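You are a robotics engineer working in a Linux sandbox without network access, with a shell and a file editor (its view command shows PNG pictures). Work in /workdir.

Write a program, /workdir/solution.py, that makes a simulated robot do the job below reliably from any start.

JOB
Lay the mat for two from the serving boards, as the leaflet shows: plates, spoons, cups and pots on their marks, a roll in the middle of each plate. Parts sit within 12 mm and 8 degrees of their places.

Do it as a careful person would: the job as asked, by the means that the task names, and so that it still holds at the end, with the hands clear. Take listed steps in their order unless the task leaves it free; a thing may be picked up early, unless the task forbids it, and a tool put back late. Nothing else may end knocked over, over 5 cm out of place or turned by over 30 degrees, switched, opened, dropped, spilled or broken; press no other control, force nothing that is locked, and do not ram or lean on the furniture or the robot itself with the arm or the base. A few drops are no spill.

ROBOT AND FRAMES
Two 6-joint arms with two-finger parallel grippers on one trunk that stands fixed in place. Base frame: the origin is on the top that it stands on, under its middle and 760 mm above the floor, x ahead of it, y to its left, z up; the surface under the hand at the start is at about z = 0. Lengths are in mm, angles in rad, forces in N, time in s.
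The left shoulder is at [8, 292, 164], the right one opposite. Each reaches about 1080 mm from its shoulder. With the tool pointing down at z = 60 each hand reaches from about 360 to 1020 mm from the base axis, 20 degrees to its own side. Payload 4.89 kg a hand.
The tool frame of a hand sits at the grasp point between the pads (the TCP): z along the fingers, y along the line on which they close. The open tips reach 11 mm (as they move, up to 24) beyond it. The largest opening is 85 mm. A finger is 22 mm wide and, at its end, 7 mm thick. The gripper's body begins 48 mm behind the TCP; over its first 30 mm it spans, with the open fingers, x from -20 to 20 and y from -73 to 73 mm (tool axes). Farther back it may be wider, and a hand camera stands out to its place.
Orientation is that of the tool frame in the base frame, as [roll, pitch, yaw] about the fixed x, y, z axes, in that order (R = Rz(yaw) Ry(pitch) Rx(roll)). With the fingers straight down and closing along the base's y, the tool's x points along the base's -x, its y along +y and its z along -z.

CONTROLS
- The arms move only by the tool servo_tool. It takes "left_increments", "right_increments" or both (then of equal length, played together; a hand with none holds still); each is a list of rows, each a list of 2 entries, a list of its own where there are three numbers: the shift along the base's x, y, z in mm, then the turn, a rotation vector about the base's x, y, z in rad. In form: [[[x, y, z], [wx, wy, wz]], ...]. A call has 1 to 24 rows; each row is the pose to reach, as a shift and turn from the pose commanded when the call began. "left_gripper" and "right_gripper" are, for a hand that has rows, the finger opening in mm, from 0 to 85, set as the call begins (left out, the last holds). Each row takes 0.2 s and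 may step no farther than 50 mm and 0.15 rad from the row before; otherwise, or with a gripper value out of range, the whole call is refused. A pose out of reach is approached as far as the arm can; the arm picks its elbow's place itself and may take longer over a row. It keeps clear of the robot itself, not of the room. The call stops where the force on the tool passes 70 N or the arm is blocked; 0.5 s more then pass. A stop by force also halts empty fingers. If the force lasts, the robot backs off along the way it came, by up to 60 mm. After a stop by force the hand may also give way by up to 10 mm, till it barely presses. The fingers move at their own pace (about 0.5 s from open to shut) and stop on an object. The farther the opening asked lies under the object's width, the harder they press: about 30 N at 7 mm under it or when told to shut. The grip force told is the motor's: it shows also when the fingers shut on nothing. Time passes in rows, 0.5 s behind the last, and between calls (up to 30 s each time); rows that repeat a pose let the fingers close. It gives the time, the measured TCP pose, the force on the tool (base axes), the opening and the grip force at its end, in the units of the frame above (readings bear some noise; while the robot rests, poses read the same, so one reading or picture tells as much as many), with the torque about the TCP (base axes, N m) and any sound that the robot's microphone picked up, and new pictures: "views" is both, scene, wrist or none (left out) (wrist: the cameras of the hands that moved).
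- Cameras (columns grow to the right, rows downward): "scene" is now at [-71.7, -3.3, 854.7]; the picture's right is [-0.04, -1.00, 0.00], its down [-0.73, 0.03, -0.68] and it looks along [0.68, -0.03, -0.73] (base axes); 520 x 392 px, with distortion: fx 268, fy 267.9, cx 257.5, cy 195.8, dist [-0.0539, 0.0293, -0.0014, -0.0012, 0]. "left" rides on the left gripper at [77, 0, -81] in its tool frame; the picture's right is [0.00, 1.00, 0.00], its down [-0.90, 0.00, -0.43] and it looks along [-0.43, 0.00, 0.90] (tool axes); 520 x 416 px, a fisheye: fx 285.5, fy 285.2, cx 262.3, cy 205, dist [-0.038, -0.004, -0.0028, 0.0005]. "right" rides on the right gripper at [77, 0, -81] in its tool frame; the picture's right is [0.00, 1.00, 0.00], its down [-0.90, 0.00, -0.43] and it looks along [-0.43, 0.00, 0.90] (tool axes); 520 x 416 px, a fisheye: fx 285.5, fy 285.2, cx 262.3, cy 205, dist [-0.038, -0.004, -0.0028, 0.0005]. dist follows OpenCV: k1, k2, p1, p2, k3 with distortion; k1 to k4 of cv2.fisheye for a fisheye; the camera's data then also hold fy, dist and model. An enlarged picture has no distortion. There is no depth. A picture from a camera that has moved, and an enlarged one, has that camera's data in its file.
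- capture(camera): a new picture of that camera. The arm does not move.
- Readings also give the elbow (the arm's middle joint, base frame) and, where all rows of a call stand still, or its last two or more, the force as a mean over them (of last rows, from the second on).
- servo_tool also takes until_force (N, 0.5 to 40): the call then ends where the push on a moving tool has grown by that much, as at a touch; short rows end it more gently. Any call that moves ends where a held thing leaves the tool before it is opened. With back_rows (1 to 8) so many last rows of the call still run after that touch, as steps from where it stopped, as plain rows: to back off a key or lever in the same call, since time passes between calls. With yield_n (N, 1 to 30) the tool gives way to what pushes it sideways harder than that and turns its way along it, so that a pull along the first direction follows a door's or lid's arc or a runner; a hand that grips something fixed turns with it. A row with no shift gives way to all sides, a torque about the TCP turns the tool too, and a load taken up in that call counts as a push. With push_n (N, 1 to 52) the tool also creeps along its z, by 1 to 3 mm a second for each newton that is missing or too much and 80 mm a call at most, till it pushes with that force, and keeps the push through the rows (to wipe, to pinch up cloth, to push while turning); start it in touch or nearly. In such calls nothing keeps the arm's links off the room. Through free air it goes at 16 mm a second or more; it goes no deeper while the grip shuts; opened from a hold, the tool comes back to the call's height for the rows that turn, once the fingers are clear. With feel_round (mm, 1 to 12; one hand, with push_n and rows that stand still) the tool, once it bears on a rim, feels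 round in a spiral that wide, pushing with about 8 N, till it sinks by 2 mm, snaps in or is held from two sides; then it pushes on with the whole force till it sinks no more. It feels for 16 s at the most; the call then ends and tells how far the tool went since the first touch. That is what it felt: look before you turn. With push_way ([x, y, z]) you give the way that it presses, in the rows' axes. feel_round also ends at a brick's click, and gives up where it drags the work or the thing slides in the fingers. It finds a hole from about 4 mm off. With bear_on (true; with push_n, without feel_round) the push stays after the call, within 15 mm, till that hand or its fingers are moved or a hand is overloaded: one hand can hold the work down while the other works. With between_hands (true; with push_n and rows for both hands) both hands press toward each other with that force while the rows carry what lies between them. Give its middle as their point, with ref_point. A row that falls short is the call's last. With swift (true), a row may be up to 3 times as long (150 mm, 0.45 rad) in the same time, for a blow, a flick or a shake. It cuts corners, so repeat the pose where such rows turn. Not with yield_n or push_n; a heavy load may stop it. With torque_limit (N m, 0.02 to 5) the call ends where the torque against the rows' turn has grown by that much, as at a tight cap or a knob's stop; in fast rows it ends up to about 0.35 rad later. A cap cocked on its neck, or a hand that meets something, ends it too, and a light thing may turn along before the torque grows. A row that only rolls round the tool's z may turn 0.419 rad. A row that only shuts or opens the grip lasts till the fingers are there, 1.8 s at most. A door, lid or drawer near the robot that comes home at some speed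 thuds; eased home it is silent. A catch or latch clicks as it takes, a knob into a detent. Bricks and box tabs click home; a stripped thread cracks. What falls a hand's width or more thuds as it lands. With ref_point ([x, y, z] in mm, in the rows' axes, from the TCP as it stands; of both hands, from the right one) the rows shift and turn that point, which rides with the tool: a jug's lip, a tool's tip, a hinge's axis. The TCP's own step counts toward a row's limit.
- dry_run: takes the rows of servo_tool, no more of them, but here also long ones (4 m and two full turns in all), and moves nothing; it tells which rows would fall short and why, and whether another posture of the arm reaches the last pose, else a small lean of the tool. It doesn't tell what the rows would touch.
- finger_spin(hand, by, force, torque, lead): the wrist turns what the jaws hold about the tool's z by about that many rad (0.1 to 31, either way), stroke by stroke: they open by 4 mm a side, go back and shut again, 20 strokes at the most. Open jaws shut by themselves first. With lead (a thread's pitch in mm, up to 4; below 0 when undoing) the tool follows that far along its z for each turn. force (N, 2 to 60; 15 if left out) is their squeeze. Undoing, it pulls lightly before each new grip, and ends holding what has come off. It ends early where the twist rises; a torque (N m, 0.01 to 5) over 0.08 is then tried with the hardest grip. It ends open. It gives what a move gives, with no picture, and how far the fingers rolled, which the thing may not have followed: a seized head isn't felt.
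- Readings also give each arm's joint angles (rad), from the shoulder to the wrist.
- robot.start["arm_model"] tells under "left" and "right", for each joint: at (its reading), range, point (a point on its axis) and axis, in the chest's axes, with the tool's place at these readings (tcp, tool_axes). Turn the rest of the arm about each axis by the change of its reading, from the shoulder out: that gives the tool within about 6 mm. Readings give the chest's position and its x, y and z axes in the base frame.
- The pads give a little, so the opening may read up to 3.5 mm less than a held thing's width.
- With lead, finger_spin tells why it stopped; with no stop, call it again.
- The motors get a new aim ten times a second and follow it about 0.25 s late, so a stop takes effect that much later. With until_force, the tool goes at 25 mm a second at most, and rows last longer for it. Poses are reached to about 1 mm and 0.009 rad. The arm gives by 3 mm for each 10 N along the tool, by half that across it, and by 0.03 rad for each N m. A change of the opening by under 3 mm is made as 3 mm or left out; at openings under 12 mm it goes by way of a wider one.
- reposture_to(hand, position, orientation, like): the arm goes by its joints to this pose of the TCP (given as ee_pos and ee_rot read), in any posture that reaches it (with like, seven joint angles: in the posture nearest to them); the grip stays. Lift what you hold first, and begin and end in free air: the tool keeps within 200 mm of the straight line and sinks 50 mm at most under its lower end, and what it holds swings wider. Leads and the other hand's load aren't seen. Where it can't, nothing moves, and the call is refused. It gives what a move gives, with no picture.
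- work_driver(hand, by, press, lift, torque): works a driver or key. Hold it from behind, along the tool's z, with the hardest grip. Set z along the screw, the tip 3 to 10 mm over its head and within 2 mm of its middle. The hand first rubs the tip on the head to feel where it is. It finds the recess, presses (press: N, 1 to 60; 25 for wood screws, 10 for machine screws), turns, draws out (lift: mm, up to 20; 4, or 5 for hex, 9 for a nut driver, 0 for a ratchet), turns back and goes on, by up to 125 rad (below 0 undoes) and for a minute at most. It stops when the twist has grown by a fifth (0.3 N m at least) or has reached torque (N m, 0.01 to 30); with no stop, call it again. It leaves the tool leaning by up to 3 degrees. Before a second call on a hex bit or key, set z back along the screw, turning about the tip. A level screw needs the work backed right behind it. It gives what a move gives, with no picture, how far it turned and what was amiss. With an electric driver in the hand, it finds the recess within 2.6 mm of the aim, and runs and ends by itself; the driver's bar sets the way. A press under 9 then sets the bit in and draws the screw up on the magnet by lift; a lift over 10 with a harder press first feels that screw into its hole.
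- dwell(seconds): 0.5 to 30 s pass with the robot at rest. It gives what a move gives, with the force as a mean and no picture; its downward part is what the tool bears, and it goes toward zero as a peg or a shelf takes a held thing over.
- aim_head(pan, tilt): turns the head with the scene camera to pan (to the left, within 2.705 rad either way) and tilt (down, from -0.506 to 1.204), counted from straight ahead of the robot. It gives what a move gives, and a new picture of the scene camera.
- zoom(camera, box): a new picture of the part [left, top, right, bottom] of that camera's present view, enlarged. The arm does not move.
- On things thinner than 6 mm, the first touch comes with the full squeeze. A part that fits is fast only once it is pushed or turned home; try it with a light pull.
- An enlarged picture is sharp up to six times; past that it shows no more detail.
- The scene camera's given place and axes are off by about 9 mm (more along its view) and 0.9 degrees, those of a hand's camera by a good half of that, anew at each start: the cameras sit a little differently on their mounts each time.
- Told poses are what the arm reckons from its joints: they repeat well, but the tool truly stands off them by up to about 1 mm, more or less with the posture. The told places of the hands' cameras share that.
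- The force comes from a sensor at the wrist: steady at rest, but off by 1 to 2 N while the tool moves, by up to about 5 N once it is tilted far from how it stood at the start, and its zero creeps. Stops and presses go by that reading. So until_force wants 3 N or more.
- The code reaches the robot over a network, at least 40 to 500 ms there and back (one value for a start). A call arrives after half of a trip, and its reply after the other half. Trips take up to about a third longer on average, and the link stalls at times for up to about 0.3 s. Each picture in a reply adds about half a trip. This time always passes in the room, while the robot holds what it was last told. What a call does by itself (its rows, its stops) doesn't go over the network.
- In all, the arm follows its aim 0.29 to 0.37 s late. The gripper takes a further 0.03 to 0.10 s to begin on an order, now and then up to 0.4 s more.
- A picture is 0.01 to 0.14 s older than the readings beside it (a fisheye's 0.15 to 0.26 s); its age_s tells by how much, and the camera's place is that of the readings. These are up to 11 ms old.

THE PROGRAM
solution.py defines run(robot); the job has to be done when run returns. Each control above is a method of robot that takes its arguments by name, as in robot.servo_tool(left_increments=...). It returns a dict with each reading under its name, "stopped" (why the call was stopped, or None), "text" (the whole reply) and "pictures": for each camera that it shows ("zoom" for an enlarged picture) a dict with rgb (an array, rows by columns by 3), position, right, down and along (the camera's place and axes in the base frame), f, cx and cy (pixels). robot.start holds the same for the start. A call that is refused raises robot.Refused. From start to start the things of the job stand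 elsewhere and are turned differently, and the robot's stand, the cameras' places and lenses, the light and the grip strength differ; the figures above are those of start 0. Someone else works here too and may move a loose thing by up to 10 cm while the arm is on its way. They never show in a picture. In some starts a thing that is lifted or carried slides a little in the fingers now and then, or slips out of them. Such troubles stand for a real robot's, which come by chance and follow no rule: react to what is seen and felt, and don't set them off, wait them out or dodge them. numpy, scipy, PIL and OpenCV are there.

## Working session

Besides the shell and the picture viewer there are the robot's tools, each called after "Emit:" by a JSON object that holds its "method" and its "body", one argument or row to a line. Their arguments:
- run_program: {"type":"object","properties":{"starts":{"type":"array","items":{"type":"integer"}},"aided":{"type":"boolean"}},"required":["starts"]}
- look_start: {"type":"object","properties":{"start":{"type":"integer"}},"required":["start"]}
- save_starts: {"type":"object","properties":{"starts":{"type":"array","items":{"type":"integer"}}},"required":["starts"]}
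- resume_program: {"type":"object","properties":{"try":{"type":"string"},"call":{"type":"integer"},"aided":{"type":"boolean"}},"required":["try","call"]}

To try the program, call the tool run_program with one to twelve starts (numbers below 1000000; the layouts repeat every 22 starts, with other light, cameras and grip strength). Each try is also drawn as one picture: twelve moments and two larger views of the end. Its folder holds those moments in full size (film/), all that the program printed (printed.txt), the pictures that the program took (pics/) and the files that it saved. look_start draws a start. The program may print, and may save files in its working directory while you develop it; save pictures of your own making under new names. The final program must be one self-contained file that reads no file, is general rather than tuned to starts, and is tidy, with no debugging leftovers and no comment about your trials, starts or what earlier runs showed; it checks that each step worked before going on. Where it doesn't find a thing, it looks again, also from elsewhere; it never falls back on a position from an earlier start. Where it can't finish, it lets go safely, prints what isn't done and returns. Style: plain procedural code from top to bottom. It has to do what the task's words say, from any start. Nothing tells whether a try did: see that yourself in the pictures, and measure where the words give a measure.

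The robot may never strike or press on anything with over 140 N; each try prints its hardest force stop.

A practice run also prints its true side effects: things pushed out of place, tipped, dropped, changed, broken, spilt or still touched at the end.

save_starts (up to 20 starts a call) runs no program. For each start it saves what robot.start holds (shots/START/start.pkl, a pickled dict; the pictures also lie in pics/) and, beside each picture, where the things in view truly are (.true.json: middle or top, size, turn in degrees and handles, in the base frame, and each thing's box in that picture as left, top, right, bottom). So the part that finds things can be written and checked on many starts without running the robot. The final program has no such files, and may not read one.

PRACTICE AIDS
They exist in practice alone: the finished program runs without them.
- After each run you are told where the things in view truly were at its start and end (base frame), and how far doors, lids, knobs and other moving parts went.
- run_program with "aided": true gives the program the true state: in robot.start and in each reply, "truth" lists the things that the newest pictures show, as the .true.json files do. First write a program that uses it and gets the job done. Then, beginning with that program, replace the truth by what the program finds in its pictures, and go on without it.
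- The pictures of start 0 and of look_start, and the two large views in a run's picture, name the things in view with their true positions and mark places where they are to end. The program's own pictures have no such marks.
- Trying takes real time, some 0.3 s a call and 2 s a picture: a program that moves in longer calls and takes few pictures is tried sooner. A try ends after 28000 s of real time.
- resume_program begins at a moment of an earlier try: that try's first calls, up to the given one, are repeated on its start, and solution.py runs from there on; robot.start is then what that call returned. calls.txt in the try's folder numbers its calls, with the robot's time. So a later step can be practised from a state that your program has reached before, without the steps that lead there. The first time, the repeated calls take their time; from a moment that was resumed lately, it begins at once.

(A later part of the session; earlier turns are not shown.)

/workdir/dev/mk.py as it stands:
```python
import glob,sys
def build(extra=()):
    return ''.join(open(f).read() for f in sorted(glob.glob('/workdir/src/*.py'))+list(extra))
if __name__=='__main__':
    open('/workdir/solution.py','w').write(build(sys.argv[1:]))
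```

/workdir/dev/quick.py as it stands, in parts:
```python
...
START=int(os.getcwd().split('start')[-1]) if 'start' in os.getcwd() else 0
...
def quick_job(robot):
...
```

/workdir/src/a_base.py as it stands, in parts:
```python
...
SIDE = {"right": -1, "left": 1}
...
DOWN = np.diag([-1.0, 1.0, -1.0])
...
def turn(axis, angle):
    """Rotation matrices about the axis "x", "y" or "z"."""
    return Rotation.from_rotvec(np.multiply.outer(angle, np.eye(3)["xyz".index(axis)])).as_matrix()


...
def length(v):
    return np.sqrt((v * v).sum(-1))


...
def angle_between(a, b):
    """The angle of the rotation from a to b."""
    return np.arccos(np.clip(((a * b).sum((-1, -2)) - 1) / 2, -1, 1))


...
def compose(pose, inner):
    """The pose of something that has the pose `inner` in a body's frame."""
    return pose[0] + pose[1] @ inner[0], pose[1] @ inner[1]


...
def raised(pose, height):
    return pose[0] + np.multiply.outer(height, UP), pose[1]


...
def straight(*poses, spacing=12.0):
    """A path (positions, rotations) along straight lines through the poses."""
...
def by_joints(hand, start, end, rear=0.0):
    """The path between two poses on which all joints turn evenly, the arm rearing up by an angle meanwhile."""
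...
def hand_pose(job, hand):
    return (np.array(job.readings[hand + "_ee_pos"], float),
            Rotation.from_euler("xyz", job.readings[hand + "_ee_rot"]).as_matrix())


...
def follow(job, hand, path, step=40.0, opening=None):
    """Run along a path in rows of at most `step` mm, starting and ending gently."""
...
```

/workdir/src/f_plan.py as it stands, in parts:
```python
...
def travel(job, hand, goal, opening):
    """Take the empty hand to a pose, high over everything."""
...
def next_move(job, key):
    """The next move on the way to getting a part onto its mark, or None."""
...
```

```bash
cd /workdir; cat src/e_find.py src/c_mat.py; cat dev/log.py dev/quick.py
```

```text
# ---------------------------------------------------------------- the parts and how they look

def ring(radius, z, count=40):
    """A closed loop around the z axis."""
    return heading(np.linspace(0, 2 * np.pi, count + 1)) * radius + z * UP


def evenly(line, spacing):
    """Points at even distances along a line."""
    marks = np.r_[0, np.cumsum(length(np.diff(line, axis=0)))]
    at = np.linspace(0, marks[-1], int(marks[-1] / spacing) + 2)
    return np.stack([np.interp(at, marks, column) for column in line.T], 1)


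def spots(*rings):
    return np.concatenate([ring(radius, z, 6)[1:] for radius, z in rings])


def rounded_box(a, b, z):
    loop = ring(1, 0)
    return (loop / np.cbrt((np.abs(loop) ** 3).sum(1, keepdims=True)) * [a, b, 0]) @ turn("z", -0.03) + z * UP


SECTORS = 8
LYING = turn("y", np.pi / 2)
BOWL = np.array([60.0, 0.0, 0.0])
HANDLE_EDGE = np.array([(-86, 1, -5), (-80, 4, -4), (-68, 5.8, -2), (-48, 6.5, 1), (-25, 5.7, 4), (0, 4.1, 6), (28, 3, 7)])
ROLL_GROOVE = np.array([(-16, -14, 17), (-8, -15, 17), (0, -14, 17), (7, -9, 17), (11, -5, 17)])

# Each part in its own frame (origin in its middle, z up): half its height, the loops that span its
# hull, the edges that show on top, spots of known tint, and the height of its plainest outline.
PARTS = {
    "plate": SimpleNamespace(
        size=(115, 115, 13.5), hull=[], level=11, tint=STEEL, spots=spots((60, -11), (102, 11)),
        edges=[ring(114.3, 12), ring(90.5, 8), ring(73, -8), ring(46.5, -10.5)]),
    "spoon": SimpleNamespace(
        size=(87, 20, 8.5), hull=[], level=4, tint=STEEL,
        spots=np.r_[spots((8, 3), (14, 3)) + BOWL, HANDLE_EDGE[2:] * [1, 0, 1]],
        edges=[ring(1, 4) * [26.5, 20.3, 1] + BOWL, HANDLE_EDGE[1:], HANDLE_EDGE[1:] * [1, -1, 1],
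               np.r_[HANDLE_EDGE[2::-1], HANDLE_EDGE[:3] * [1, -1, 1]]]),
    "cup": SimpleNamespace(
        size=(27.5, 27.5, 36), hull=[ring(27.3, 35.5), ring(23.5, -34)], level=35, tint=STEEL, spots=spots((7, 29), (16, 29)),
        edges=[ring(26.3, 35)]),
    "salt pot": SimpleNamespace(
        size=(18, 18, 37), hull=[ring(11, 37), ring(17.3, 31), ring(18, 10), ring(18, -36)], level=32, tint=STEEL,
        spots=spots((5, 35), (12, 33)), edges=[ring(17.3, 32)]),
    "toothpick pot": SimpleNamespace(
        size=(18, 18, 37), hull=[ring(17.5, 37), ring(18, 20), ring(17, -36)], level=35, tint=GREEN,
        spots=spots((5, 29), (12, 29)), edges=[ring(17.2, 37)]),
    "roll": SimpleNamespace(
        size=(35.5, 27, 20.5), level=-3, tint=CRUST, spots=spots((8, 5), (20, 0)) * [1.35, 1, 1], edges=[],
        hull=[rounded_box(*size) for size in ((32, 21.5, -20), (32.5, 24, -14), (34.7, 26.9, -5), (33.7, 26.6, 4),
                                              (28.5, 23.5, 12), (16, 14, 18))]),
}


def is_lying(pose):
    return pose[1][2, 2] < 0.7


def outline(kind, pose, view):
    """Where edges should show (in the part's frame), their pattern, and weights for groups of them.

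    The part's plainest line makes one group for each sector, and each further line one more.
    """
    part, (pos, rot) = PARTS[kind], pose
    lines = list(part.edges)
    if part.hull:
        body = np.concatenate(part.hull)
        corners = cv2.convexHull(project(view, pos + body @ rot.T).astype(np.float32), returnPoints=False)[:, 0]
        hull = body[np.r_[corners, corners[0]]]
        lines = [hull] if is_lying(pose) else lines + [hull]
    lines = [evenly(line, 12 if kind == "plate" else 3) for line in lines]
    steps = np.concatenate([np.diff(project(view, pos + line @ rot.T), axis=0) for line in lines])
    points = np.concatenate([(line[1:] + line[:-1]) / 2 for line in lines])
    number = np.concatenate([np.full(len(line) - 1, i) for i, line in enumerate(lines)])
    out = ((points - lines[0].mean(0)) / (np.ptp(lines[0], axis=0) + 1)) @ rot.T
    group = np.where(number > 0, SECTORS - 1 + number, np.arctan2(out[:, 1], out[:, 0]) // (2 * np.pi / SECTORS) % SECTORS)
    groups = np.arange(SECTORS + len(lines) - 1)[:, None] == group
    return points, edge_pattern(steps), groups / np.maximum(groups.sum(1, keepdims=True), 1)


def verdict(groups, tint, floor):
    """One score from the agreement of each group of edges and of the tint."""
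    logs = np.log(np.maximum(groups, floor))
    rest = logs[SECTORS:] if len(logs) > SECTORS else logs
    return np.exp(0.65 * logs[:SECTORS].mean(0) + 0.35 * rest.mean(0)) * (0.15 + 0.85 * tint ** 2)


def match(views, kind, pose, positions, rotations, sharp=True):
    """How well the pictures agree with each of many poses near `pose`, from 0 to about 1."""
    part, sums, counts = PARTS[kind], 0.02, 0.15
    for view in views:
        if (pose[0] - view.place) @ view.axes[2] < 40:
            continue
        points, pattern, groups = outline(kind, pose, view)
        seen, spots_seen = (sample(view.free, project(view, pose[0] + p @ pose[1].T)) for p in (points, part.spots))
        if seen.mean() < 0.15:
            continue
        field, tints = (sample(image, project(view, positions[:, None] + p @ rotations.transpose(0, 2, 1)))
                        for image, p in ((view.edges[sharp], points), (view.tint, part.spots)))
        edges = (field * pattern).sum(2)
        if sharp:
            edges = 1.4 * edges ** 3 / (length(field) + 1e-6)
        sums = sums + np.vstack([groups * seen @ edges.T, tint_match(tints, part.tint) @ spots_seen])
        counts = counts + np.r_[groups @ seen, spots_seen.sum()][:, None]
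    if np.isscalar(sums):
        return np.zeros(len(positions))
    means = sums / counts
    return verdict(means[:-1], means[-1], 0.02 if sharp else 0.05) * at_rest(kind, positions, rotations)


def lowest(kind, positions, rotations):
    """The height of the part's lowest point."""
    part = PARTS[kind]
    if not part.hull:
        return positions[..., 2] - part.size[2]
    return positions[..., 2] + (rotations[..., 2, :] @ np.concatenate(part.hull).T).min(-1)


def at_rest(kind, positions, rotations):
    """1 for poses in which a part rests flat on the table, the mat or a board; less for others."""
    gap = np.maximum(np.abs(lowest(kind, positions, rotations) - 4) - 4, 0)
    tilt = np.arccos(np.clip(rotations[..., 2, 2], -1, 1))
    return (0.7 + 0.3 * np.exp(-(gap / 6) ** 2)) * (0.8 + 0.2 * np.exp(-(wrap(tilt, np.pi / 2) / 0.3) ** 2))


def refine(views, kind, poses, spread):
    """Climb from each pose to the best one nearby, dropping the weaker ones on the way.

    `spread` is the first width of the search along and about x, y and z.
    """
    random = np.random.default_rng(0)
    tries = [SimpleNamespace(kind=kind, pose=pose, cloud=np.diag(np.square(spread))) for pose in poses]
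    for stage, keep in enumerate((40, 20, 12, 8, 6, 4, 3, 2, 2, 2, 2, 1)):
        for this in tries:
            steps = random.multivariate_normal(np.zeros(6), this.cloud, 160, method="eigh")
            rotations = Rotation.from_rotvec(steps[:, 3:]).as_matrix() @ this.pose[1]
            scores = match(views, kind, this.pose, this.pose[0] + steps[:, :3], rotations, stage > 2)
            best = steps[np.argsort(-scores)[:20]]
            this.pose = this.pose[0] + best[:, :3].mean(0), Rotation.from_rotvec(best[:, 3:].mean(0)).as_matrix() @ this.pose[1]
            this.cloud, this.score = 0.25 * this.cloud + 0.75 * best.T @ best / len(best), scores.max()
        tries = sorted(tries, key=lambda this: -this.score)[:keep]
    return tries[0]


def likely_poses(views, kind, area, height, rotations, count):
    """The best poses from a search over the whole area, in the pictures laid flat at the outline's height."""
    part, cell = PARTS[kind], 2.0
    lift = part.level * rotations[0][2, 2]
    grid = level_grid(*area, cell, height + lift)
    layers, weight = np.zeros(grid.shape, np.float32), np.zeros(grid.shape[:2], np.float32)
    for view in views:
        pixels = project(view, grid)
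        free = cv2.erode(sample(view.free, pixels), np.ones((3, 3)))
        found = np.dstack([edge_field(sample(view.logs, pixels), 0.025), tint_match(sample(view.tint, pixels), part.tint)])
        layers, weight = layers + found * free[..., None], weight + free
    layers = cv2.GaussianBlur(layers / (weight[..., None] + 0.3), (0, 0), 1.0)
    above = SimpleNamespace(place=1e4 * UP, axes=np.array([[0, 1, 0], [1, 0, 0], [0, 0, -1]]), focal=1e4 / cell,
                            middle=0, fisheye=None)
    margin = 64
    layers = np.stack([np.pad(layer, margin) for layer in cv2.split(layers)])

    def moved(points):
        for column, row in np.rint(project(above, points)).astype(int) + margin:
            yield layers[:, row:row + grid.shape[0], column:column + grid.shape[1]]

    peaks = []
    for rot in rotations:
        points, pattern, groups = outline(kind, (np.zeros(3), rot), above)
        edges = np.full((len(groups),) + weight.shape, 0.1, np.float32)
        for layer, group, (a, b) in zip(moved(points @ rot.T), groups.argmax(0), pattern * groups.max(0)[:, None]):
            edges[group] += cv2.addWeighted(layer[0], a, layer[1], b, 0)
        score = verdict(edges, sum(layer[2] for layer in moved(part.spots @ rot.T)) / len(part.spots), 0.1)
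        tops = np.flatnonzero(score == cv2.dilate(score, np.ones((9, 9))))
        tops = tops[np.argsort(-score.flat[tops])[:5 * count]]
        peaks += [(score.flat[i], grid.reshape(-1, 3)[i] - lift * UP, rot) for i in tops]
    poses = []
    for _, pos, rot in sorted(peaks, key=lambda peak: -peak[0])[:30 * count]:
        if sum(length(pos - other) < 25 for other, _ in poses) < 4:
            poses.append((pos, rot))
    return poses[:count]


def swung_spoons(views, pose):
    """The best poses of a spoon that is swung about its bowl, which shows more plainly than its handle."""
    bowl, found = compose(pose, (BOWL, np.eye(3)))[0], []
    for yaw in np.arange(0, 2 * np.pi, 0.15):
        rotations = turn("z", yaw + np.linspace(-0.075, 0.075, 15))
        rotations = (rotations[:, None] @ turn("y", np.array([0, 0.05, -0.05, 0.12, -0.12]))).reshape(-1, 3, 3)
        positions = bowl - rotations @ BOWL
        scores = match(views, "spoon", (positions[35], rotations[35]), positions, rotations)
        found.append((scores.max(), (positions[scores.argmax()], rotations[scores.argmax()])))
    return [pose for _, pose in sorted(found, key=lambda entry: -entry[0])[:4]]


def find(views, kind, area, last, taken):
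    """The part's pose and its score, or None.

    Unless it shows where and as it last did, it is sought all over the area but for the places taken.
    """
    size, yaws = PARTS[kind].size, {"spoon": np.arange(0, 2 * np.pi, 0.1), "roll": np.arange(0, np.pi, 0.25)}
    lean, spin = {"plate": (0.01, 0), "spoon": (0.02, 0.05), "roll": (0.05, 0.12)}.get(kind, (0.06, 0.04))
    best = SimpleNamespace(pose=None, score=0.0)

    def attempt(poses, spread, lean=lean, spin=spin):
        poses = [pose for pose in poses if all(length((pose[0] - other)[:2]) > 30 for other in taken)]
        if poses:
            found = refine(views, kind, poses, (spread, spread, 3, lean, lean, spin))
            score = found.score * (0.8 if is_lying(found.pose) else 1)
            if score > best.score:
                best.pose, best.score = found.pose, score

    if last:
        attempt([last.pose], 2)
        if best.score > max(0.22, 0.8 * last.score) and length(best.pose[0] - last.pose[0]) < 4:
            return best
    attempt(likely_poses(views, kind, area, size[2] + 6, turn("z", yaws.get(kind, np.zeros(1))), 24), 3)
    if best.score < 0.25 and size[2] > size[0]:
        poses = likely_poses(views, kind, area, size[0] + 3, turn("z", np.arange(0, 2 * np.pi, 0.17)) @ LYING, 50)
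        attempt(poses + [(pos, turn("z", np.pi) @ rot) for pos, rot in poses], 6)
    if best.pose and kind == "spoon":
        attempt(swung_spoons(views, best.pose), 1.5, spin=0.015)
    elif best.pose:
        attempt([(best.pose[0] + shift, best.pose[1]) for shift in ring(5, 0, 4)], 2, lean=0.05)
    return best if best.score > 0.18 else None


def straightened(side, views, kind, pose):
    """The pose without the slight tilt that comes of noise; a roll's knot tells which way round it is."""
    pos, rot = pose
    if is_lying(pose):
        return pos, turn("z", yaw_of(rot[:, 2])) @ LYING
    level = turn("z", yaw_of(rot[:, 0]))
    if kind == "roll":
        light = [sum(sample(view.logs, project(view, placed((pos, way), ROLL_GROOVE)))[:, 1].sum() for view in views
                     if sample(view.free, project(view, placed((pos, level), ring(20, 17)))).min() > 0.9)
                 for way in (level, turn("z", np.pi) @ level)]
        return pos, level if light[0] <= light[1] else turn("z", np.pi) @ level
    if kind == "plate":
        under = ground(side, pos + ring(30, 0)) + PARTS[kind].size[2]
        if np.ptp(under) == 0 and abs(under[0] - pos[2]) < 6:
            pos = np.r_[pos[:2], under[0]]
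    return pos, level if kind == "spoon" or rot[2, 2] > np.cos(0.09) else rot


# ---------------------------------------------------------------- the mat and the boards

MAT_HALF, MAT_TOP = np.array([150.0, 310.0]), 4.0
BOARD_HALF, BOARD_TOP = np.array([170.0, 150.0]), 8.0
TABLE_AREA = (300, -1000), (1200, 1000)
# The print, from the mat's middle: ovals as (x, y, half length, half width).
PRINTED_OVALS = [(25.5, -182, 117, 117), (25.5, -182, 70, 70), (25.5, 118, 117, 117), (25.5, 118, 70, 70),
                 (-108.7, -36.4, 31, 31), (-108.7, 264, 31, 31), (-118.7, 39.6, 22, 22), (-118.6, -277.3, 22, 22),
                 (-20.5, -36.3, 29.2, 21.9), (-20.5, 264.2, 29.2, 21.9)]


def printed_lines():
    """Points on the mat's printed lines and the directions across them."""
    points, across = [], []
    for x, y, a, b in PRINTED_OVALS:
        ring = heading(np.linspace(0, 2 * np.pi, 48, endpoint=False))
        points.append(ring * [a, b, 0] + [x, y, 0])
        across.append(ring)
    for axis, side in product((0, 1), (-1, 1)):
        out, along = np.eye(3)[axis], np.eye(3)[1 - axis]
        points.append(side * (MAT_HALF[axis] - 2.5) * out + np.linspace(-0.93, 0.93, 48)[:, None] * along * MAT_HALF[1 - axis])
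        across.append(np.tile(out, (48, 1)))
    return np.concatenate(points), np.concatenate(across)


def spot_sheet(views, tint, half, top, area):
    """The rough frame of the rectangle of this tint and half size that fits best in the area, or None."""
    grid = level_grid(*area, 4, top)
    tinted = tint_map(views, grid, tint)
    reach = 4 * int(length(half) / 4 + 8)
    patch = level_grid((-reach, -reach), (reach + 1, reach + 1), 4, 0)
    best, frame = 0.12, None
    for yaw in np.linspace(-0.6, 0.6, 41):
        beyond = (np.abs(patch @ turn("z", yaw))[..., :2] - half).max(2)
        shape = (beyond < 0) - 2.0 * ((beyond > 0) & (beyond < 16))
        fit = cv2.filter2D(tinted, -1, shape / (beyond < 0).sum(), borderType=cv2.BORDER_CONSTANT)
        if fit.max() > best:
            best, frame = fit.max(), np.r_[grid.reshape(-1, 3)[fit.argmax()], yaw]
    return frame


def fit_print(views, frame, correction=None):
    """Fit the mat's frame, and the camera's correction if one is given, to the printed lines.

    Gives both, and the share of the lines in view that were found where the fit puts them.
    """
    points, across = printed_lines()
    values = np.r_[frame[[0, 1, 3]], [] if correction is None else correction]

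    def pixels_of(values, shifts):
        mat = np.array([values[0], values[1], MAT_TOP, values[2]])
        for view in views:
            if correction is not None:
                correct(view, values[3:])
            yield project(view, from_frame(mat, points[:, None] + shifts[:, None] * across[:, None]))

    def misfits(values):
        parts = [((pixels[rows, 0] - seen) * normal).sum(1)
                 for pixels, (rows, seen, normal) in zip(pixels_of(values, np.zeros(1)), found)]
        return np.concatenate(parts + [values[3:] / 10])

    for reach in (18, 14, 9, 5, 3, 3):
        found, in_view = [], 0
        for view, pixels in zip(views, pixels_of(values, np.arange(-reach - 4, reach + 4.1, 0.25))):
            light, clear = sample(view.logs, pixels)[..., 1], sample(view.free, pixels).min(1) > 0.99
            ridge = light[:, 16:-16] - np.maximum(light[:, :-32], light[:, 32:])
            peak = np.where(ridge >= 0.7 * ridge.max(1, keepdims=True), light[:, 16:-16], 0).argmax(1) + 16
            rows = np.flatnonzero(clear & (ridge.max(1) > 0.15))
            along = project(view, from_frame(np.array([values[0], values[1], MAT_TOP, values[2]]),
                                             points[rows] + np.cross(UP, across[rows]))) - pixels[rows, pixels.shape[1] // 2]
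            found.append((rows, pixels[rows, peak[rows]], unit(along[:, ::-1] * [1, -1])))
            in_view += clear.sum()
        fit = least_squares(misfits, values, loss="cauchy", f_scale=reach / 4, x_scale="jac")
        values = fit.x
    share = (np.abs(misfits(values)) < 1.5).sum() / max(in_view, 200)
    return np.array([values[0], values[1], MAT_TOP, values[2]]), values[3:], share


def ground(side, points):
    """The height of the board, the mat or the table under the points."""
    if side.board is None:
        return np.full(points.shape[:-1], BOARD_TOP)
    on_mat, on_board = ((np.abs(into_frame(frame, points)[..., :2]) < half + 3).all(-1)
                        for frame, half in ((side.mat, MAT_HALF), (side.board, BOARD_HALF)))
    return np.maximum(on_mat * MAT_TOP, on_board * BOARD_TOP)


# ---- development logging
import pickle as _pk, time as _time
np.set_printoptions(precision=1, suppress=True, linewidth=200)
_LOG = open("log.txt", "w")
_TRUTH = {}
_KIND = {'dinner plate': 'plate', 'table spoon': 'spoon', 'steel cup': 'cup', 'salt pot': 'salt pot', 'toothpick pot': 'toothpick pot', 'bread roll': 'roll'}
_N = [0]
_SEEN = []
def _log(*a):
    print("[%d]" % _N[0], *a, file=_LOG, flush=True)
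_print = print
class _Robot:
    def __init__(self, r):
        self.r = r; self.start = r.start; self.Refused = r.Refused
    def __getattr__(self, name):
        f = getattr(self.r, name)
        def g(**k):
            _N[0] += 1
            out = f(**k)
            if out.get("truth"):
                _SEEN.extend(out["truth"])
            if name == "servo_tool":
                h = "left" if "left_increments" in k else "right"
                if out["stopped"] or "until_force" in k or (h + "_gripper" in k and len(k[h + "_increments"]) == 4) or "sound" in out["text"].lower() or np.linalg.norm(out[h + "_force"]) > 4:
                    _log("    servo", h[0], len(k[h + "_increments"]), "uf", k.get("until_force"), "pos", np.array(out[h + "_ee_pos"]), "F", np.array(out[h + "_force"]), "w", out[h + "_width"], "ff", out[h + "_finger_force"], "|", (out["stopped"] or "")[:70], [l for l in out["text"].splitlines() if "sound" in l.lower()])
            return out
        return g
_locate, _carry_out, _run, _set_fingers, _fit_print, _refine, _find, _holds = locate, carry_out, run, set_fingers, fit_print, refine, find, holds
_LAST = [None]
def refine(*a):
    r = _refine(*a); _LAST[0] = r if _LAST[0] is None or r.score > _LAST[0].score else _LAST[0]
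    return r
_SC = {}
def find(views, kind, *a):
    _LAST[0] = None
    r = _find(views, kind, *a); _SC[kind] = r.score if r else _LAST[0] and _LAST[0].score
    return r
def fit_print(*a):
    r = _fit_print(*a); _log("  print", r[0] * [1, 1, 1, 1000], r[1], "%.2f" % r[2]); return r
def locate(job, hand, views):
    t0 = _time.process_time()
    _locate(job, hand, views)
    side = job.sides[hand]; _T = list({(t["name"], tuple(t["centre"])): t for t in _SEEN}.values())
    _log("  locate", hand, "%.1fs" % (_time.process_time() - t0), "clock", job.readings["clock"], "board", side.board, "flask", len(side.flask))
    for key in MARKS:
        if key[0] != hand: continue
        if key not in job.parts:
            _log("     MISSING", key, _SC.get(key[1])); continue
        p, r = job.parts[key]
        T = [t for t in _SEEN if _KIND.get(t["name"]) == key[1] and t["centre"][0] > 450]
        T = [t for t in T if np.hypot(*(np.array(t["centre"]) - p)[:2]) < 60]
        e = ""
        if T:
            t = T[-1]; e = "err %s yaw %.1f tilt %d" % (p - t["centre"], wrap(np.degrees(yaw_of(r[:, 0])) - t["yaw"], 360) if key[1] in ("spoon", "roll") else 0, t["tilt"])
        _log("     %-13s" % key[1], p, "yaw %.1f tilt %.0f sc %.2f" % (np.degrees(yaw_of(r[:, 0])), np.degrees(np.arccos(min(r[2, 2], 1))), _SC[key[1]] or 0), "ON" if on_mark(job, key) else "  ", e)
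    _SEEN.clear()
    _SURVEYS.append(dict(hand=hand, pics=[v.number for v in views], side=dict(mat=side.mat, correction=side.correction, white=side.white, board=side.board), parts=dict(job.parts), truth=_T))
    _pk.dump(_SURVEYS, open("surveys.pkl", "wb"))
def carry_out(job, plan):
    t = compose(plan.start, plan.grip); u = compose(plan.goal, plan.grip)
    _log("MOVE", plan.key, "cost %.0f" % plan.cost, plan.start[0], "->", plan.goal[0], "tool", t[0], (t[1][:, 2] * 10), u[0], u[1][:, 2] * 10, "lift %.0f" % (plan.path[0][0, 2] - t[0][2]))
    try:
        _carry_out(job, plan)
    except Trouble as e:
        _log("TROUBLE", e); raise
_SURVEYS = []
_P = [0]
_take_view = take_view
def take_view(*a, **k):
    v = _take_view(*a, **k); _P[0] += 1; v.number = _P[0]; return v
_still = still_there
def still_there(job, key):
    _LAST[0] = None
    r = _still(job, key); _log("    close look", r, _LAST[0].pose[0] - job.parts[key][0], "%.2f" % _LAST[0].score); return r
def holds(job, h):
    r = _holds(job, h)
    if not r: _log("    holds", r, job.readings[h + "_width"], job.readings[h + "_finger_force"], np.array(job.readings[h + "_force"]), np.array(job.readings[h + "_wrist_torque"]) * 100)
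    return r
def run(robot):
    _run(_Robot(robot))

# ---- quick practice on known layouts (development only)
import os, pickle
START=int(os.getcwd().split('start')[-1]) if 'start' in os.getcwd() else 0
LAY=pickle.load(open('/workdir/dev/layouts.pkl','rb'))
KIND=_KIND
exec(''.join(open('/workdir/dev/simjob.py').readlines()[2:]))
def quick_job(robot):
    job=make_job([k for k in LAY if k%22==START%22][0]); job.robot=_Robot(robot); job.readings=dict(robot.start); job.sightings={}
    for hand in SIDE:
        job.sides[hand].correction=np.zeros(6); job.sides[hand].white=np.zeros(2,np.float32)
        pose = hand_pose(job, hand)
        follow(job, hand, straight(pose, raised(pose, 380 - pose[0][2])))
    for hand in SIDE:
        follow(job, hand, by_joints(hand, hand_pose(job, hand), (np.array([600, SIDE[hand] * 260, 380.0]), DOWN)), opening=85)
    return job
```

```bash
cd /workdir; ls runs | tail -30; for f in runs/02[4-6]*/exp.txt runs/02[0-2]*/exp.txt; do echo == $f; cat $f | cut -c1-220 | head -50; done 2>/dev/null
```

```text
017_start17
017_start2
018_start10
019_start13
019_start17
019_start2
019_start5
019_start6
019_start7
019_start8
019_start9
020_start8
021_start7
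022_start10
022_start13
022_start17
022_start7
023_start50
023_start58
023_start59
023_start60
023_start62
023_start63
023_start65
023_start70
024_start70
025_start70
026_start70
027_start50
027_start70
== runs/02[4-6]*/exp.txt
== runs/02[0-2]*/exp.txt
```

```bash
cd /workdir; for r in runs/018* runs/019* runs/023*; do echo == $r; awk '/MOVE.*roll/{f=1;print substr($0,1,150)} /locate/{f=0} f&&/servo/&&/uf None/{print substr($0,1,170)}' $r/log.txt | sed 's/pos \[[^]]*\]//' | awk '{printf "%s\n",$0}' | grep -v MOVE | sed -E 's/.*servo (.) ([0-9]+) uf None  F (\[[^]]*\]) w ([0-9.]+) ff ([0-9.-]+) \| (.{0,8}).*/\1 w\4 f\5 \6/' | tr '\n' ';' | cut -c1-600; echo; done
```

```text
== runs/018_start10
r w60.4 f0.1  [];r w56.4 f0.0  [];r w52.4 f0.3 stopped ;r w47.7 f3.0  [];r w61.9 f0.2  [];l w60.0 f0.0  [];l w56.0 f0.1  [];l w52.4 f0.6  [];l w47.7 f3.1  [];l w61.9 f0.0  [];

== runs/019_start13
r w60.5 f0.0  [];r w56.3 f0.0  [];r w52.7 f0.0 stopped ;r w50.4 f0.8 stopped ;r w61.6 f0.1  [];l w60.5 f0.0  [];l w56.3 f0.0  [];l w53.6 f0.0 stopped ;l w50.0 f0.7 stopped ;l w49.1 f2.4 stopped ;l w62.8 f0.0  [];l w60.5 f0.0  [];l w56.3 f0.1  [];l w52.7 f0.4 stopped ;l w49.7 f1.5 stopped ;l w62.5 f0.0  [];l w60.5 f0.0  [];l w56.3 f0.0  [];l w52.4 f0.1  [];l w48.4 f0.1  [];l w62.5 f0.1  [];l w60.5 f0.0  [];l w56.0 f0.0  [];l w52.0 f0.1  [];l w48.4 f0.2  [];l w61.9 f0.1  [];l w59.9 f0.0  [];l w56.0 f0.1  [];l w52.0 f0.0  [];l w48.1 f0.0  [];l w61.9 f0.0  [];l w61.6 f8.5 stopped ;l w63.2 f1.6  []

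== runs/019_start17
r w60.5 f0.0  [];r w56.4 f0.1  [];r w52.4 f0.4  [];r w48.3 f2.4  [];r w61.9 f0.1  [];l w59.8 f0.0  [];l w56.1 f0.0  [];l w52.4 f0.8  [];l w49.3 f2.0  [];l w62.6 f0.1  [];

== runs/019_start2
r w60.5 f0.0  [];r w56.3 f0.1  [];r w52.4 f0.1  [];r w48.7 f1.4  [];r w62.7 f0.0  [];l w60.5 f0.0  [];l w56.3 f0.0  [];l w52.4 f0.8  [];l w48.7 f2.8  [];l w61.9 f0.0  [];

== runs/019_start5
r w60.4 f0.0  [];r w56.4 f0.1  [];r w52.4 f0.8  [];r w48.8 f2.0  [];r w62.1 f0.1  [];l w60.4 f0.1  [];l w56.4 f0.1  [];l w52.4 f0.9  [];l w48.8 f2.4  [];l w62.1 f0.0  [];

== runs/019_start6

== runs/019_start7
r w59.9 f0.1  [];r w56.0 f0.1  [];r w52.4 f0.9  [];r w50.4 f6.5 stopped ;r w49.7 f4.7 stopped ;r w62.5 f0.1  [];r w59.9 f0.0  [];r w56.0 f0.0  [];r w52.4 f0.9  [];r w50.0 f7.1 stopped ;r w62.5 f0.1  [];l w60.5 f0.0  [];l w56.3 f0.0  [];l w52.4 f0.6 stopped ;l w47.2 f3.8  [];l w62.5 f0.0  [];l w60.5 f0.1  [];l w56.3 f0.1  [];l w52.4 f0.6 stopped ;l w48.1 f2.6  [];l w62.5 f0.1  [];

== runs/019_start8
r w60.4 f0.0  [];r w56.4 f0.1  [];r w53.6 f0.0 stopped ;r w46.7 f3.8  [];r w62.3 f0.1  [];l w60.0 f0.1  [];l w56.0 f0.1  [];l w52.4 f1.0  [];l w47.7 f3.1  [];l w61.9 f0.1  [];

== runs/019_start9
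r w60.5 f0.1  [];r w56.3 f0.2  [];r w52.8 f0.4  [];r w48.8 f2.7  [];r w62.0 f0.1  [];l w60.5 f0.1  [];l w56.3 f0.1  [];l w52.4 f0.1  [];l w48.8 f1.1  [];l w62.7 f0.4  [];l w60.5 f0.1  [];l w56.3 f0.1  [];l w52.8 f0.9  [];l w48.8 f2.4  [];l w62.0 f0.1  [];

== runs/023_start50
r w61.2 f0.0  [];r w45.9 f5.1  [];r w62.1 f0.0  [];l w61.2 f0.1  [];l w45.6 f4.6  [];l w62.1 f0.0  [];

== runs/023_start58
r w61.2 f0.0  [];r w44.0 f6.4  [];r w62.0 f0.0  [];l w61.2 f0.0  [];l w47.2 f1.9 stopped ;l w44.8 f1.6 stopped ;l w44.8 f1.4  [];l w44.8 f1.3  [];l w62.4 f0.1  [];

== runs/023_start59
r w61.1 f0.0  [];r w46.1 f4.0  [];r w62.4 f0.0  [];l w61.1 f0.0  [];l w46.1 f4.3  [];l w62.4 f0.0  [];

== runs/023_start60
r w61.2 f0.0  [];r w46.5 f4.5  [];r w62.4 f0.0  [];l w61.2 f0.1  [];l w46.5 f4.0  [];l w62.7 f0.0  [];

== runs/023_start62
r w61.0 f0.1  [];r w45.5 f3.6  [];r w62.2 f0.0  [];l w61.0 f0.0  [];l w45.5 f4.5  [];l w62.2 f0.1  [];

== runs/023_start63
r w61.2 f0.0  [];r w45.9 f4.0  [];r w62.4 f0.0  [];l w61.2 f0.0  [];l w45.9 f4.1  [];l w62.4 f0.1  [];

== runs/023_start65
r w61.2 f0.0  [];r w45.6 f3.3  [];r w61.9 f0.2  [];l w61.2 f0.0  [];l w46.0 f4.6  [];l w61.9 f0.0  [];

== runs/023_start70
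r w61.2 f0.1  [];r w43.6 f7.8  [];r w62.0 f0.1  [];l w61.2 f0.0  [];l w45.2 f0.9 stopped ;l w45.2 f1.5  [];l w45.2 f1.3  [];l w62.0 f0.0  [];l w60.8 f0.1  [];l w44.8 f1.9  [];l w44.8 f1.7  [];l w62.4 f0.1  [];
```

```bash
cd /workdir; sed -n 262,272p runs/023_start70/calls.txt | cut -c1-200; ls dev; grep -n "MOVE.*roll" -A12 runs/023_start70/log.txt | cut -c1-200 | sed -n 14,40p
```

```text
262 605.8 s servo_tool
263 605.9 s capture
264 609.4 s servo_tool
265 611.2 s servo_tool
266 613.1 s servo_tool
267 614.7 s servo_tool
268 616.2 s servo_tool
269 618.8 s servo_tool
270 622.5 s servo_tool
271 624.3 s servo_tool
272 626.6 s servo_tool
cal.pkl
common.py
draw.py
ed.py
layouts.pkl
layouts.py
lg.sh
log.py
mk.py
quick.py
replay.py
rolltop.npy
runviews.py
sheet.py
simjob.py
slides.py
t_cal.py
t_cov.py
t_cp.py
t_dbg.py
t_dim.py
t_find.py
t_lie.py
t_loc.py
t_marg.py
t_mem.py
t_plan.py
t_roll.py
t_sp.py
t_v.py
x_roll.py
--
147:[260] MOVE ('left', 'roll') cost 38 [878.3 389.1  27. ] -> [785.4 128.2  26.5] tool [878.3 389.1  34. ] [  0.   0. -10.] [785.4 128.2  33.5] [  0.   0. -10.] lift 70
148-[262]     servo l 11 uf 3.5 pos [878.7 389.8  79.2] F [-0.2 -0.2  0.6] w 72.0 ff 0.0 |  []
149-[263]     close look True [ 1.  -0.1 -0.2] 0.41
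150-[264]     servo l 13 uf 3.5 pos [878.1 388.7  33.7] F [0.3 0.1 0.4] w 72.0 ff 0.1 |  []
151-[265]     servo l 4 uf None pos [878.1 388.7  33.8] F [0.6 0.1 0.8] w 61.2 ff 0.0 |  []
152-[266]     servo l 4 uf None pos [877.3 389.1  34. ] F [ 0.5  0.4 -0.1] w 45.2 ff 0.9 | stopped in row 4 (left hand): the held thing left the tool; the comman []
153-[267]     servo l 4 uf None pos [878.5 388.7  33.9] F [0.2 0.1 0. ] w 45.2 ff 1.5 |  []
154-[268]     servo l 4 uf None pos [878.5 388.7  33.9] F [0.  0.3 0.2] w 45.2 ff 1.3 |  []
155-[270]     holds False 45.2 0.5 [0.  1.2 0.1] [-17.   2.   0.]
156-[270]     holds False 45.2 0.5 [0.  1.2 0.1] [-17.   2.   0.]
157-[271]     servo l 4 uf None pos [785.5 128.2 104.1] F [0.  1.1 0.4] w 62.0 ff 0.0 |  []
158-[272] TROUBLE the roll slipped out
159-[300]   print [760.8   9.2   4.   -0.7] [] 0.41
--
166:[300] MOVE ('left', 'roll') cost 43 [784.5 132.5  26.1] -> [785.4 128.1  26.5] tool [784.5 132.5  33.1] [  0.   0. -10.] [785.4 128.1  33.5] [  0.   0. -10.] lift 45
167-[302]     servo l 11 uf 3.5 pos [784.8 133.   78.6] F [0.9 0.4 0.2] w 72.0 ff 0.0 |  []
168-[303]     close look True [4.9 0.6 0.5] 0.32
169-[304]     servo l 13 uf 3.5 pos [784.3 132.9  33. ] F [0.6 0.1 0.4] w 72.0 ff 0.1 |  []
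170-[305]     servo l 4 uf None pos [784.3 132.9  33. ] F [0.6 0.1 0.3] w 60.8 ff 0.1 |  []
171-[306]     servo l 4 uf None pos [784.3 132.8  33.4] F [0.1 0.  2. ] w 44.8 ff 1.9 |  []
172-[307]     servo l 4 uf None pos [784.3 132.8  33.3] F [ 0.1 -0.1  2.3] w 44.8 ff 1.7 |  []
173-[310]     servo l 8 uf 3.5 pos [785.8 128.4  33.5] F [ 0.  -0.2  1.3] w 44.4 ff 1.0 |  []
174-[311]     servo l 4 uf None pos [785.8 128.4  33.5] F [ 0.4 -0.1  0.5] w 62.4 ff 0.1 |  []
175-[326]   print [760.7   9.2   4.   -1.2] [] 0.43
176-[326]   locate left 4.5s clock 728.1 board [736.8 491.4   8.   -0. ] flask 1980
177-[326]      plate         [784.5 129.3  17.5] yaw -60.0 tilt 0 sc 0.49 ON err [ 0.5  0.3 -0.5] yaw 0.0 tilt 0
```

```bash
cd /workdir; cat > dev/x_sq.py <<'EOF'
SEQ=eval(open('/workdir/dev/x_arg.txt').read())
def run(robot):
    job=SimpleNamespace(robot=robot,readings=dict(robot.start)); hand='left'
    def show(t): print(t,'w',job.readings[hand+'_width'],'ff',job.readings[hand+'_finger_force'],'F',job.readings[hand+'_force'],'!' if job.readings.get('stopped') else '')
    for s in SEQ:
        if isinstance(s,tuple):
            job.readings.update(robot.servo_tool(left_increments=[[[v*(i+1)/4 for v in s[:3]],[0,0,(s[3] if len(s)>3 else 0)*(i+1)/4]] for i in range(4)])); show(s)
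        elif s=='d':
            out=[]
            for k in range(5):
                r=robot.dwell(seconds=0.5); out.append(r[hand+'_finger_force'])
            print('  dwell',out)
        else:
            job.readings.update(robot.servo_tool(left_increments=[[[0,0,0],[0,0,0]]]*4,left_gripper=s)); show(s)
EOF
echo "[48,'d',48,(0,0,20),'d',(0,0,-20),'d',62,(0,0,60)]" > dev/x_arg.txt; python dev/mk.py dev/x_sq.py
```

```text
(no output)
```

Emit:
{"method": "resume_program", "body": {
  "try": "023_start70",
  "call": 265
}}

```text
start 70: the program ran to its end; ended at 637 s after 21 calls; force stops 0; side effects: none; picture: runs/028_start70/film.png
truly, at the start (base frame, mm): dinner plate middle [675.0, -493.0, 22.0], turned 90.0 degrees; table spoon middle [705.0, -335.0, 16.0], turned 180.0 degrees; steel cup middle [855.0, -345.0, 44.0], turned 90.0 degrees; bread roll middle [855.0, -430.0, 28.0], turned -180.0 degrees; salt pot middle [847.0, -528.0, 45.0], turned 57.0 degrees; dinner plate middle [688.0, 527.0, 22.0], turned 89.0 degrees; table spoon middle [715.0, 368.0, 16.0], turned 179.0 degrees; steel cup middle [865.0, 635.0, 44.0], turned -132.0 degrees; bread roll middle [878.0, 390.0, 28.0], turned 104.0 degrees; toothpick pot middle [888.0, 535.0, 45.0], turned -16.0 degrees; table laying leaflet middle [538.0, 9.0, 143.0], turned 90.0 degrees; left serving board middle [725.0, -460.0, 4.0], turned 90.0 degrees; printed table mat middle [760.0, 10.0, 2.0], turned 90.0 degrees; bag of rolls middle [253.0, 130.0, 30.0]; bag of snacks middle [296.0, -46.0, 32.0]; pot holder middle [292.0, 337.0, 9.0]
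truly, at the end (base frame, mm): dinner plate middle [786.0, -173.0, 18.0], turned 90.0 degrees; table spoon middle [800.0, -27.0, 12.0], turned 180.0 degrees; steel cup middle [653.0, -26.0, 40.0], turned 127.0 degrees; bread roll middle [787.0, -173.0, 27.0], turned 90.0 degrees; salt pot middle [642.0, -267.0, 41.0], turned 75.0 degrees; dinner plate middle [784.0, 129.0, 18.0], turned -17.0 degrees; table spoon middle [799.0, 273.0, 12.0], turned 180.0 degrees; steel cup middle [653.0, 275.0, 40.0], turned -149.0 degrees; bread roll middle [878.0, 389.0, 28.0], turned 103.0 degrees; toothpick pot middle [642.0, 48.0, 41.0], turned -59.0 degrees; right serving board middle [737.0, 493.0, 4.0], turned 89.0 degrees; left serving board middle [725.0, -460.0, 4.0], turned 90.0 degrees; printed table mat middle [760.0, 10.0, 2.0], turned 90.0 degrees; orange flask middle [600.0, 705.0, 124.0], turned -90.0 degrees; lid middle [600.0, 705.0, 238.0], turned -90.0 degrees
48 w 48.8 ff 0.7 F [0.1, -0.2, 0.2] !
  dwell [1.5, 0.5, 0.4, 1.3, 0.6]
48 w 48.8 ff 0.3 F [0.4, 0.0, 0.5] 
(0, 0, 20) w 48.8 ff 0.6 F [0.4, 0.2, -0.4] 
  dwell [1.3, 0.6, 1.2, 0.9, 1.0]
(0, 0, -20) w 48.8 ff 0.5 F [0.1, 0.1, 0.7] 
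  dwell [0.6, 0.9, 1.0, 1.0, 0.8]
62 w 62.4 ff 0.0 F [0.1, 0.4, 0.7] 
(0, 0, 60) w 62.4 ff 0.0 F [0.2, 0.4, 0.1]
```

```bash
cd /workdir; echo "[46,'d',46,(0,0,20),'d',(0,0,-20),'d',62,46,'d',62,46,'d',62,46,'d',62,(0,0,60)]" > dev/x_arg.txt; python dev/mk.py dev/x_sq.py
```

```text
(no output)
```

Emit:
{"method": "resume_program", "body": {
  "try": "023_start70",
  "call": 265
}}

```text
start 70: the program ran to its end; ended at 665 s after 42 calls; force stops 0; side effects: place roll broken; picture: runs/029_start70/film.png
truly, at the start (base frame, mm): dinner plate middle [675.0, -493.0, 22.0], turned 90.0 degrees; table spoon middle [705.0, -335.0, 16.0], turned 180.0 degrees; steel cup middle [855.0, -345.0, 44.0], turned 90.0 degrees; bread roll middle [855.0, -430.0, 28.0], turned -180.0 degrees; salt pot middle [847.0, -528.0, 45.0], turned 57.0 degrees; dinner plate middle [688.0, 527.0, 22.0], turned 89.0 degrees; table spoon middle [715.0, 368.0, 16.0], turned 179.0 degrees; steel cup middle [865.0, 635.0, 44.0], turned -132.0 degrees; bread roll middle [878.0, 390.0, 28.0], turned 104.0 degrees; toothpick pot middle [888.0, 535.0, 45.0], turned -16.0 degrees; table laying leaflet middle [538.0, 9.0, 143.0], turned 90.0 degrees; left serving board middle [725.0, -460.0, 4.0], turned 90.0 degrees; printed table mat middle [760.0, 10.0, 2.0], turned 90.0 degrees; bag of rolls middle [253.0, 130.0, 30.0]; bag of snacks middle [296.0, -46.0, 32.0]; pot holder middle [292.0, 337.0, 9.0]
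truly, at the end (base frame, mm): dinner plate middle [786.0, -173.0, 18.0], turned 90.0 degrees; table spoon middle [800.0, -27.0, 12.0], turned 180.0 degrees; steel cup middle [653.0, -26.0, 40.0], turned 127.0 degrees; bread roll middle [787.0, -173.0, 27.0], turned 90.0 degrees; salt pot middle [642.0, -267.0, 41.0], turned 75.0 degrees; dinner plate middle [784.0, 129.0, 18.0], turned -17.0 degrees; table spoon middle [799.0, 273.0, 12.0], turned 180.0 degrees; steel cup middle [653.0, 275.0, 40.0], turned -149.0 degrees; bread roll middle [878.0, 389.0, 28.0], turned 103.0 degrees; toothpick pot middle [642.0, 48.0, 41.0], turned -59.0 degrees; right serving board middle [737.0, 493.0, 4.0], turned 89.0 degrees; left serving board middle [725.0, -460.0, 4.0], turned 90.0 degrees; printed table mat middle [760.0, 10.0, 2.0], turned 90.0 degrees; orange flask middle [600.0, 705.0, 124.0], turned -90.0 degrees; lid middle [600.0, 705.0, 238.0], turned -90.0 degrees
46 w 48.0 ff 0.4 F [0.3, 0.2, 0.0] !
  dwell [6.9, 1.6, 1.5, 2.4, 1.7]
46 w 45.6 ff 1.4 F [0.4, 0.0, 1.1] 
(0, 0, 20) w 45.2 ff 1.5 F [0.5, 0.1, -0.8] 
  dwell [2.2, 1.5, 2.1, 1.8, 1.9]
(0, 0, -20) w 45.2 ff 1.5 F [-0.1, 0.5, 1.0] 
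  dwell [1.9, 2.1, 2.2, 2.2, 2.0]
62 w 62.0 ff 0.0 F [-0.2, 0.1, 0.2] 
46 w 46.8 ff 1.4 F [-0.6, 0.6, 1.7] 
  dwell [1.7, 1.5, 1.3, 1.6, 1.7]
62 w 62.4 ff 0.1 F [0.0, 0.1, 0.3] 
46 w 46.0 ff 1.7 F [-0.1, 0.4, 1.5] 
  dwell [1.5, 1.4, 1.8, 1.8, 1.8]
62 w 61.6 ff 0.1 F [0.1, 0.3, 0.6] 
46 w 46.4 ff 1.5 F [0.0, 0.3, 1.7] 
  dwell [1.4, 2.1, 1.8, 2.2, 1.3]
62 w 62.0 ff 0.1 F [0.5, 0.5, 0.5] 
(0, 0, 60) w 62.0 ff 0.0 F [0.0, 0.5, 0.6]
```

```bash
cd /workdir; echo "[48,48,'d',62,(0,0,2)]+[48,48,'d',62,(0,0,-4)]+[48,48,'d',62,(0,0,2,0.05)]+[48,48,'d',62,(0,0,0,-0.1)]+[48,48,'d',62,(0,3,0)]+[48,48,'d',62,(0,-6,0,0.05)]+[48,48,'d',62,(2,3,0)]+[48,48,'d',62,(-4,0,0)]+[48,48,'d',62,(0,0,60)]" > dev/x_arg.txt; python dev/mk.py dev/x_sq.py
```

```text
(no output)
```

Emit:
{"method": "resume_program", "body": {
  "try": "023_start70",
  "call": 265
}}

```text
start 70: the program ran to its end; ended at 721 s after 81 calls; force stops 0; side effects: none; picture: runs/030_start70/film.png
truly, at the start (base frame, mm): dinner plate middle [675.0, -493.0, 22.0], turned 90.0 degrees; table spoon middle [705.0, -335.0, 16.0], turned 180.0 degrees; steel cup middle [855.0, -345.0, 44.0], turned 90.0 degrees; bread roll middle [855.0, -430.0, 28.0], turned -180.0 degrees; salt pot middle [847.0, -528.0, 45.0], turned 57.0 degrees; dinner plate middle [688.0, 527.0, 22.0], turned 89.0 degrees; table spoon middle [715.0, 368.0, 16.0], turned 179.0 degrees; steel cup middle [865.0, 635.0, 44.0], turned -132.0 degrees; bread roll middle [878.0, 390.0, 28.0], turned 104.0 degrees; toothpick pot middle [888.0, 535.0, 45.0], turned -16.0 degrees; table laying leaflet middle [538.0, 9.0, 143.0], turned 90.0 degrees; left serving board middle [725.0, -460.0, 4.0], turned 90.0 degrees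; printed table mat middle [760.0, 10.0, 2.0], turned 90.0 degrees; bag of rolls middle [253.0, 130.0, 30.0]; bag of snacks middle [296.0, -46.0, 32.0]; pot holder middle [292.0, 337.0, 9.0]
truly, at the end (base frame, mm): dinner plate middle [786.0, -173.0, 18.0], turned 90.0 degrees; table spoon middle [800.0, -27.0, 12.0], turned 180.0 degrees; steel cup middle [653.0, -26.0, 40.0], turned 127.0 degrees; bread roll middle [787.0, -173.0, 27.0], turned 90.0 degrees; salt pot middle [642.0, -267.0, 41.0], turned 75.0 degrees; dinner plate middle [784.0, 129.0, 18.0], turned -17.0 degrees; table spoon middle [799.0, 273.0, 12.0], turned 180.0 degrees; steel cup middle [653.0, 275.0, 40.0], turned -149.0 degrees; bread roll middle [876.0, 389.0, 28.0], turned 103.0 degrees; toothpick pot middle [642.0, 48.0, 41.0], turned -59.0 degrees; right serving board middle [737.0, 493.0, 4.0], turned 89.0 degrees; left serving board middle [725.0, -460.0, 4.0], turned 90.0 degrees; printed table mat middle [760.0, 10.0, 2.0], turned 90.0 degrees; orange flask middle [600.0, 705.0, 124.0], turned -90.0 degrees; lid middle [600.0, 705.0, 238.0], turned -90.0 degrees
48 w 48.8 ff 0.7 F [0.1, -0.2, 0.2] !
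48 w 48.8 ff 1.4 F [0.2, 0.1, 0.1] 
  dwell [0.6, 0.4, 1.3, 0.7, 0.3]
62 w 62.4 ff 0.0 F [0.2, -0.1, 0.7] 
(0, 0, 2) w 62.4 ff 0.1 F [0.2, 0.2, 0.3] 
48 w 47.6 ff 1.2 F [0.6, 0.3, 1.3] 
48 w 47.6 ff 1.5 F [0.5, 0.3, 1.2] 
  dwell [1.2, 1.5, 1.1, 1.6, 0.9]
62 w 62.4 ff 0.0 F [0.1, 0.3, 0.3] 
(0, 0, -4) w 62.4 ff 0.0 F [0.3, 0.4, 0.4] 
48 w 47.6 ff 1.1 F [0.3, 0.1, 1.5] 
48 w 47.6 ff 1.0 F [0.5, 0.1, 1.4] 
  dwell [1.0, 0.7, 1.0, 1.6, 1.7]
62 w 62.4 ff 0.1 F [0.7, 0.6, 0.4] 
(0, 0, 2, 0.05) w 62.4 ff 0.0 F [-0.1, 0.3, 0.6] 
48 w 47.6 ff 1.2 F [0.2, 0.4, 2.0] 
48 w 47.6 ff 1.3 F [0.0, 0.5, 2.1] 
  dwell [1.5, 1.5, 1.5, 1.9, 1.3]
62 w 62.0 ff 0.0 F [0.6, 0.0, 0.8] 
(0, 0, 0, -0.1) w 62.0 ff 0.1 F [0.4, 0.6, 0.1] 
48 w 49.2 ff 0.7 F [0.5, 0.2, 0.2] !
48 w 49.2 ff 0.5 F [0.3, 0.2, -0.2] 
  dwell [1.1, 0.7, 0.3, 0.7, 0.3]
62 w 62.0 ff 0.1 F [0.2, 0.2, 0.6] 
(0, 3, 0) w 62.0 ff 0.1 F [0.4, 0.2, 0.2] 
48 w 48.4 ff 1.3 F [0.6, 0.4, 0.9] 
48 w 48.4 ff 0.5 F [0.2, 0.2, 1.1] 
  dwell [1.4, 0.2, 1.1, 1.7, 0.7]
62 w 62.4 ff 0.0 F [0.5, 0.4, 0.4] 
(0, -6, 0, 0.05) w 62.4 ff 0.1 F [0.3, 0.3, -0.3] 
48 w 47.6 ff 0.9 F [0.7, 0.6, 1.5] 
48 w 48.0 ff 1.5 F [0.4, 0.4, 1.4] 
  dwell [1.6, 1.2, 1.3, 1.1, 1.3]
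62 w 62.4 ff 0.0 F [0.0, 0.6, 0.0] 
(2, 3, 0) w 62.4 ff 0.1 F [0.3, 0.2, 0.2] 
48 w 47.6 ff 2.0 F [0.2, -0.1, 1.2] 
48 w 47.6 ff 2.0 F [0.7, -0.1, 1.5] 
  dwell [1.5, 1.6, 1.7, 1.2, 1.2]
62 w 62.4 ff 0.0 F [0.5, 0.0, 0.2] 
(-4, 0, 0) w 62.4 ff 0.2 F [0.4, 0.2, 0.0] 
48 w 48.0 ff 1.3 F [0.9, -0.3, 1.5] 
48 w 48.0 ff 1.4 F [0.5, 0.0, 1.4] 
  dwell [1.7, 1.7, 1.2, 0.7, 1.4]
62 w 61.6 ff 0.1 F [0.4, 0.0, 0.4] 
(0, 0, 60) w 61.6 ff 0.0 F [0.4, -0.2, -0.2]
```

```bash
cd /workdir; cat > dev/x_roll.py <<'EOF'
OUT=open('exp.txt','w')
ASK={50:47,58:47,70:48,7:48,13:49,60:48}[START]
def true_roll(job,hand):
    r=job.robot.capture(camera=hand); p=hand_pose(job,hand)[0]
    t=min([t for t in r['truth'] if t['name']=='bread roll'],key=lambda t:length(np.array(t['centre'])-p))
    return np.array(t['centre'],float),turn('z',np.radians(t['yaw']))
def run(robot):
    job=quick_job(robot); rnd=np.random.default_rng(START)
    for hand in SIDE:
        plan=next_move(job,(hand,'roll'))
        if plan is None or plan.key[1]!='roll': continue
        tool=compose(plan.start,plan.grip)
        travel(job,hand,raised(tool,100),72)
        for n in range(24):
            if n%6==0:
                follow(job,hand,straight(hand_pose(job,hand),raised(tool,60)),25,opening=72)
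                pose=true_roll(job,hand); now=compose(pose,plan.grip)
                if angle_between(now[1],tool[1])>1.5: now=compose((pose[0],pose[1]@turn('z',np.pi)),plan.grip)
                tool=now; print('roll',pose[0],file=OUT)
                follow(job,hand,straight(hand_pose(job,hand),raised(tool,60),tool),20)
            P=(tool[0]+tool[1]@(rnd.normal(size=3)*[2,0.7,1.5]),turn('z',rnd.normal()*0.03)@tool[1])
            def go(rows,w=None):
                pos,rot=hand_pose(job,hand); k={hand+'_increments':[[(p-pos).tolist(),Rotation.from_matrix(r@rot.T).as_rotvec().tolist()] for p,r in rows]}
                if w: k[hand+'_gripper']=w
                job.readings.update(job.robot.servo_tool(**k)); r=job.readings
                return '%s w %.1f ff %.1f Fz %4.1f |'%('!' if r['stopped'] else ' ',r[hand+'_width'],r[hand+'_finger_force'],r[hand+'_force'][2])
            res=[go([P]*3,62)]
            res.append(go([P]*4,ASK))
            res.append(go([raised(P,h) for h in (3,7,12,12,12,12,12,12)]))
            if job.readings['stopped']: res.append(go([raised(P,12)]*6))
            go([raised(P,h) for h in (7,3,0,0)])
            if job.readings['stopped']: go([P]*3)
            go([P]*3,62)
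            print(hand[0],*res,file=OUT,flush=True)
        follow(job,hand,straight(hand_pose(job,hand),raised(tool,140)),15)
        follow(job, hand, by_joints(hand, hand_pose(job, hand), (np.array([600, SIDE[hand] * 260, 380.0]), DOWN)), opening=85)
EOF
python dev/mk.py dev/log.py dev/quick.py dev/x_roll.py
```

```text
(no output)
```

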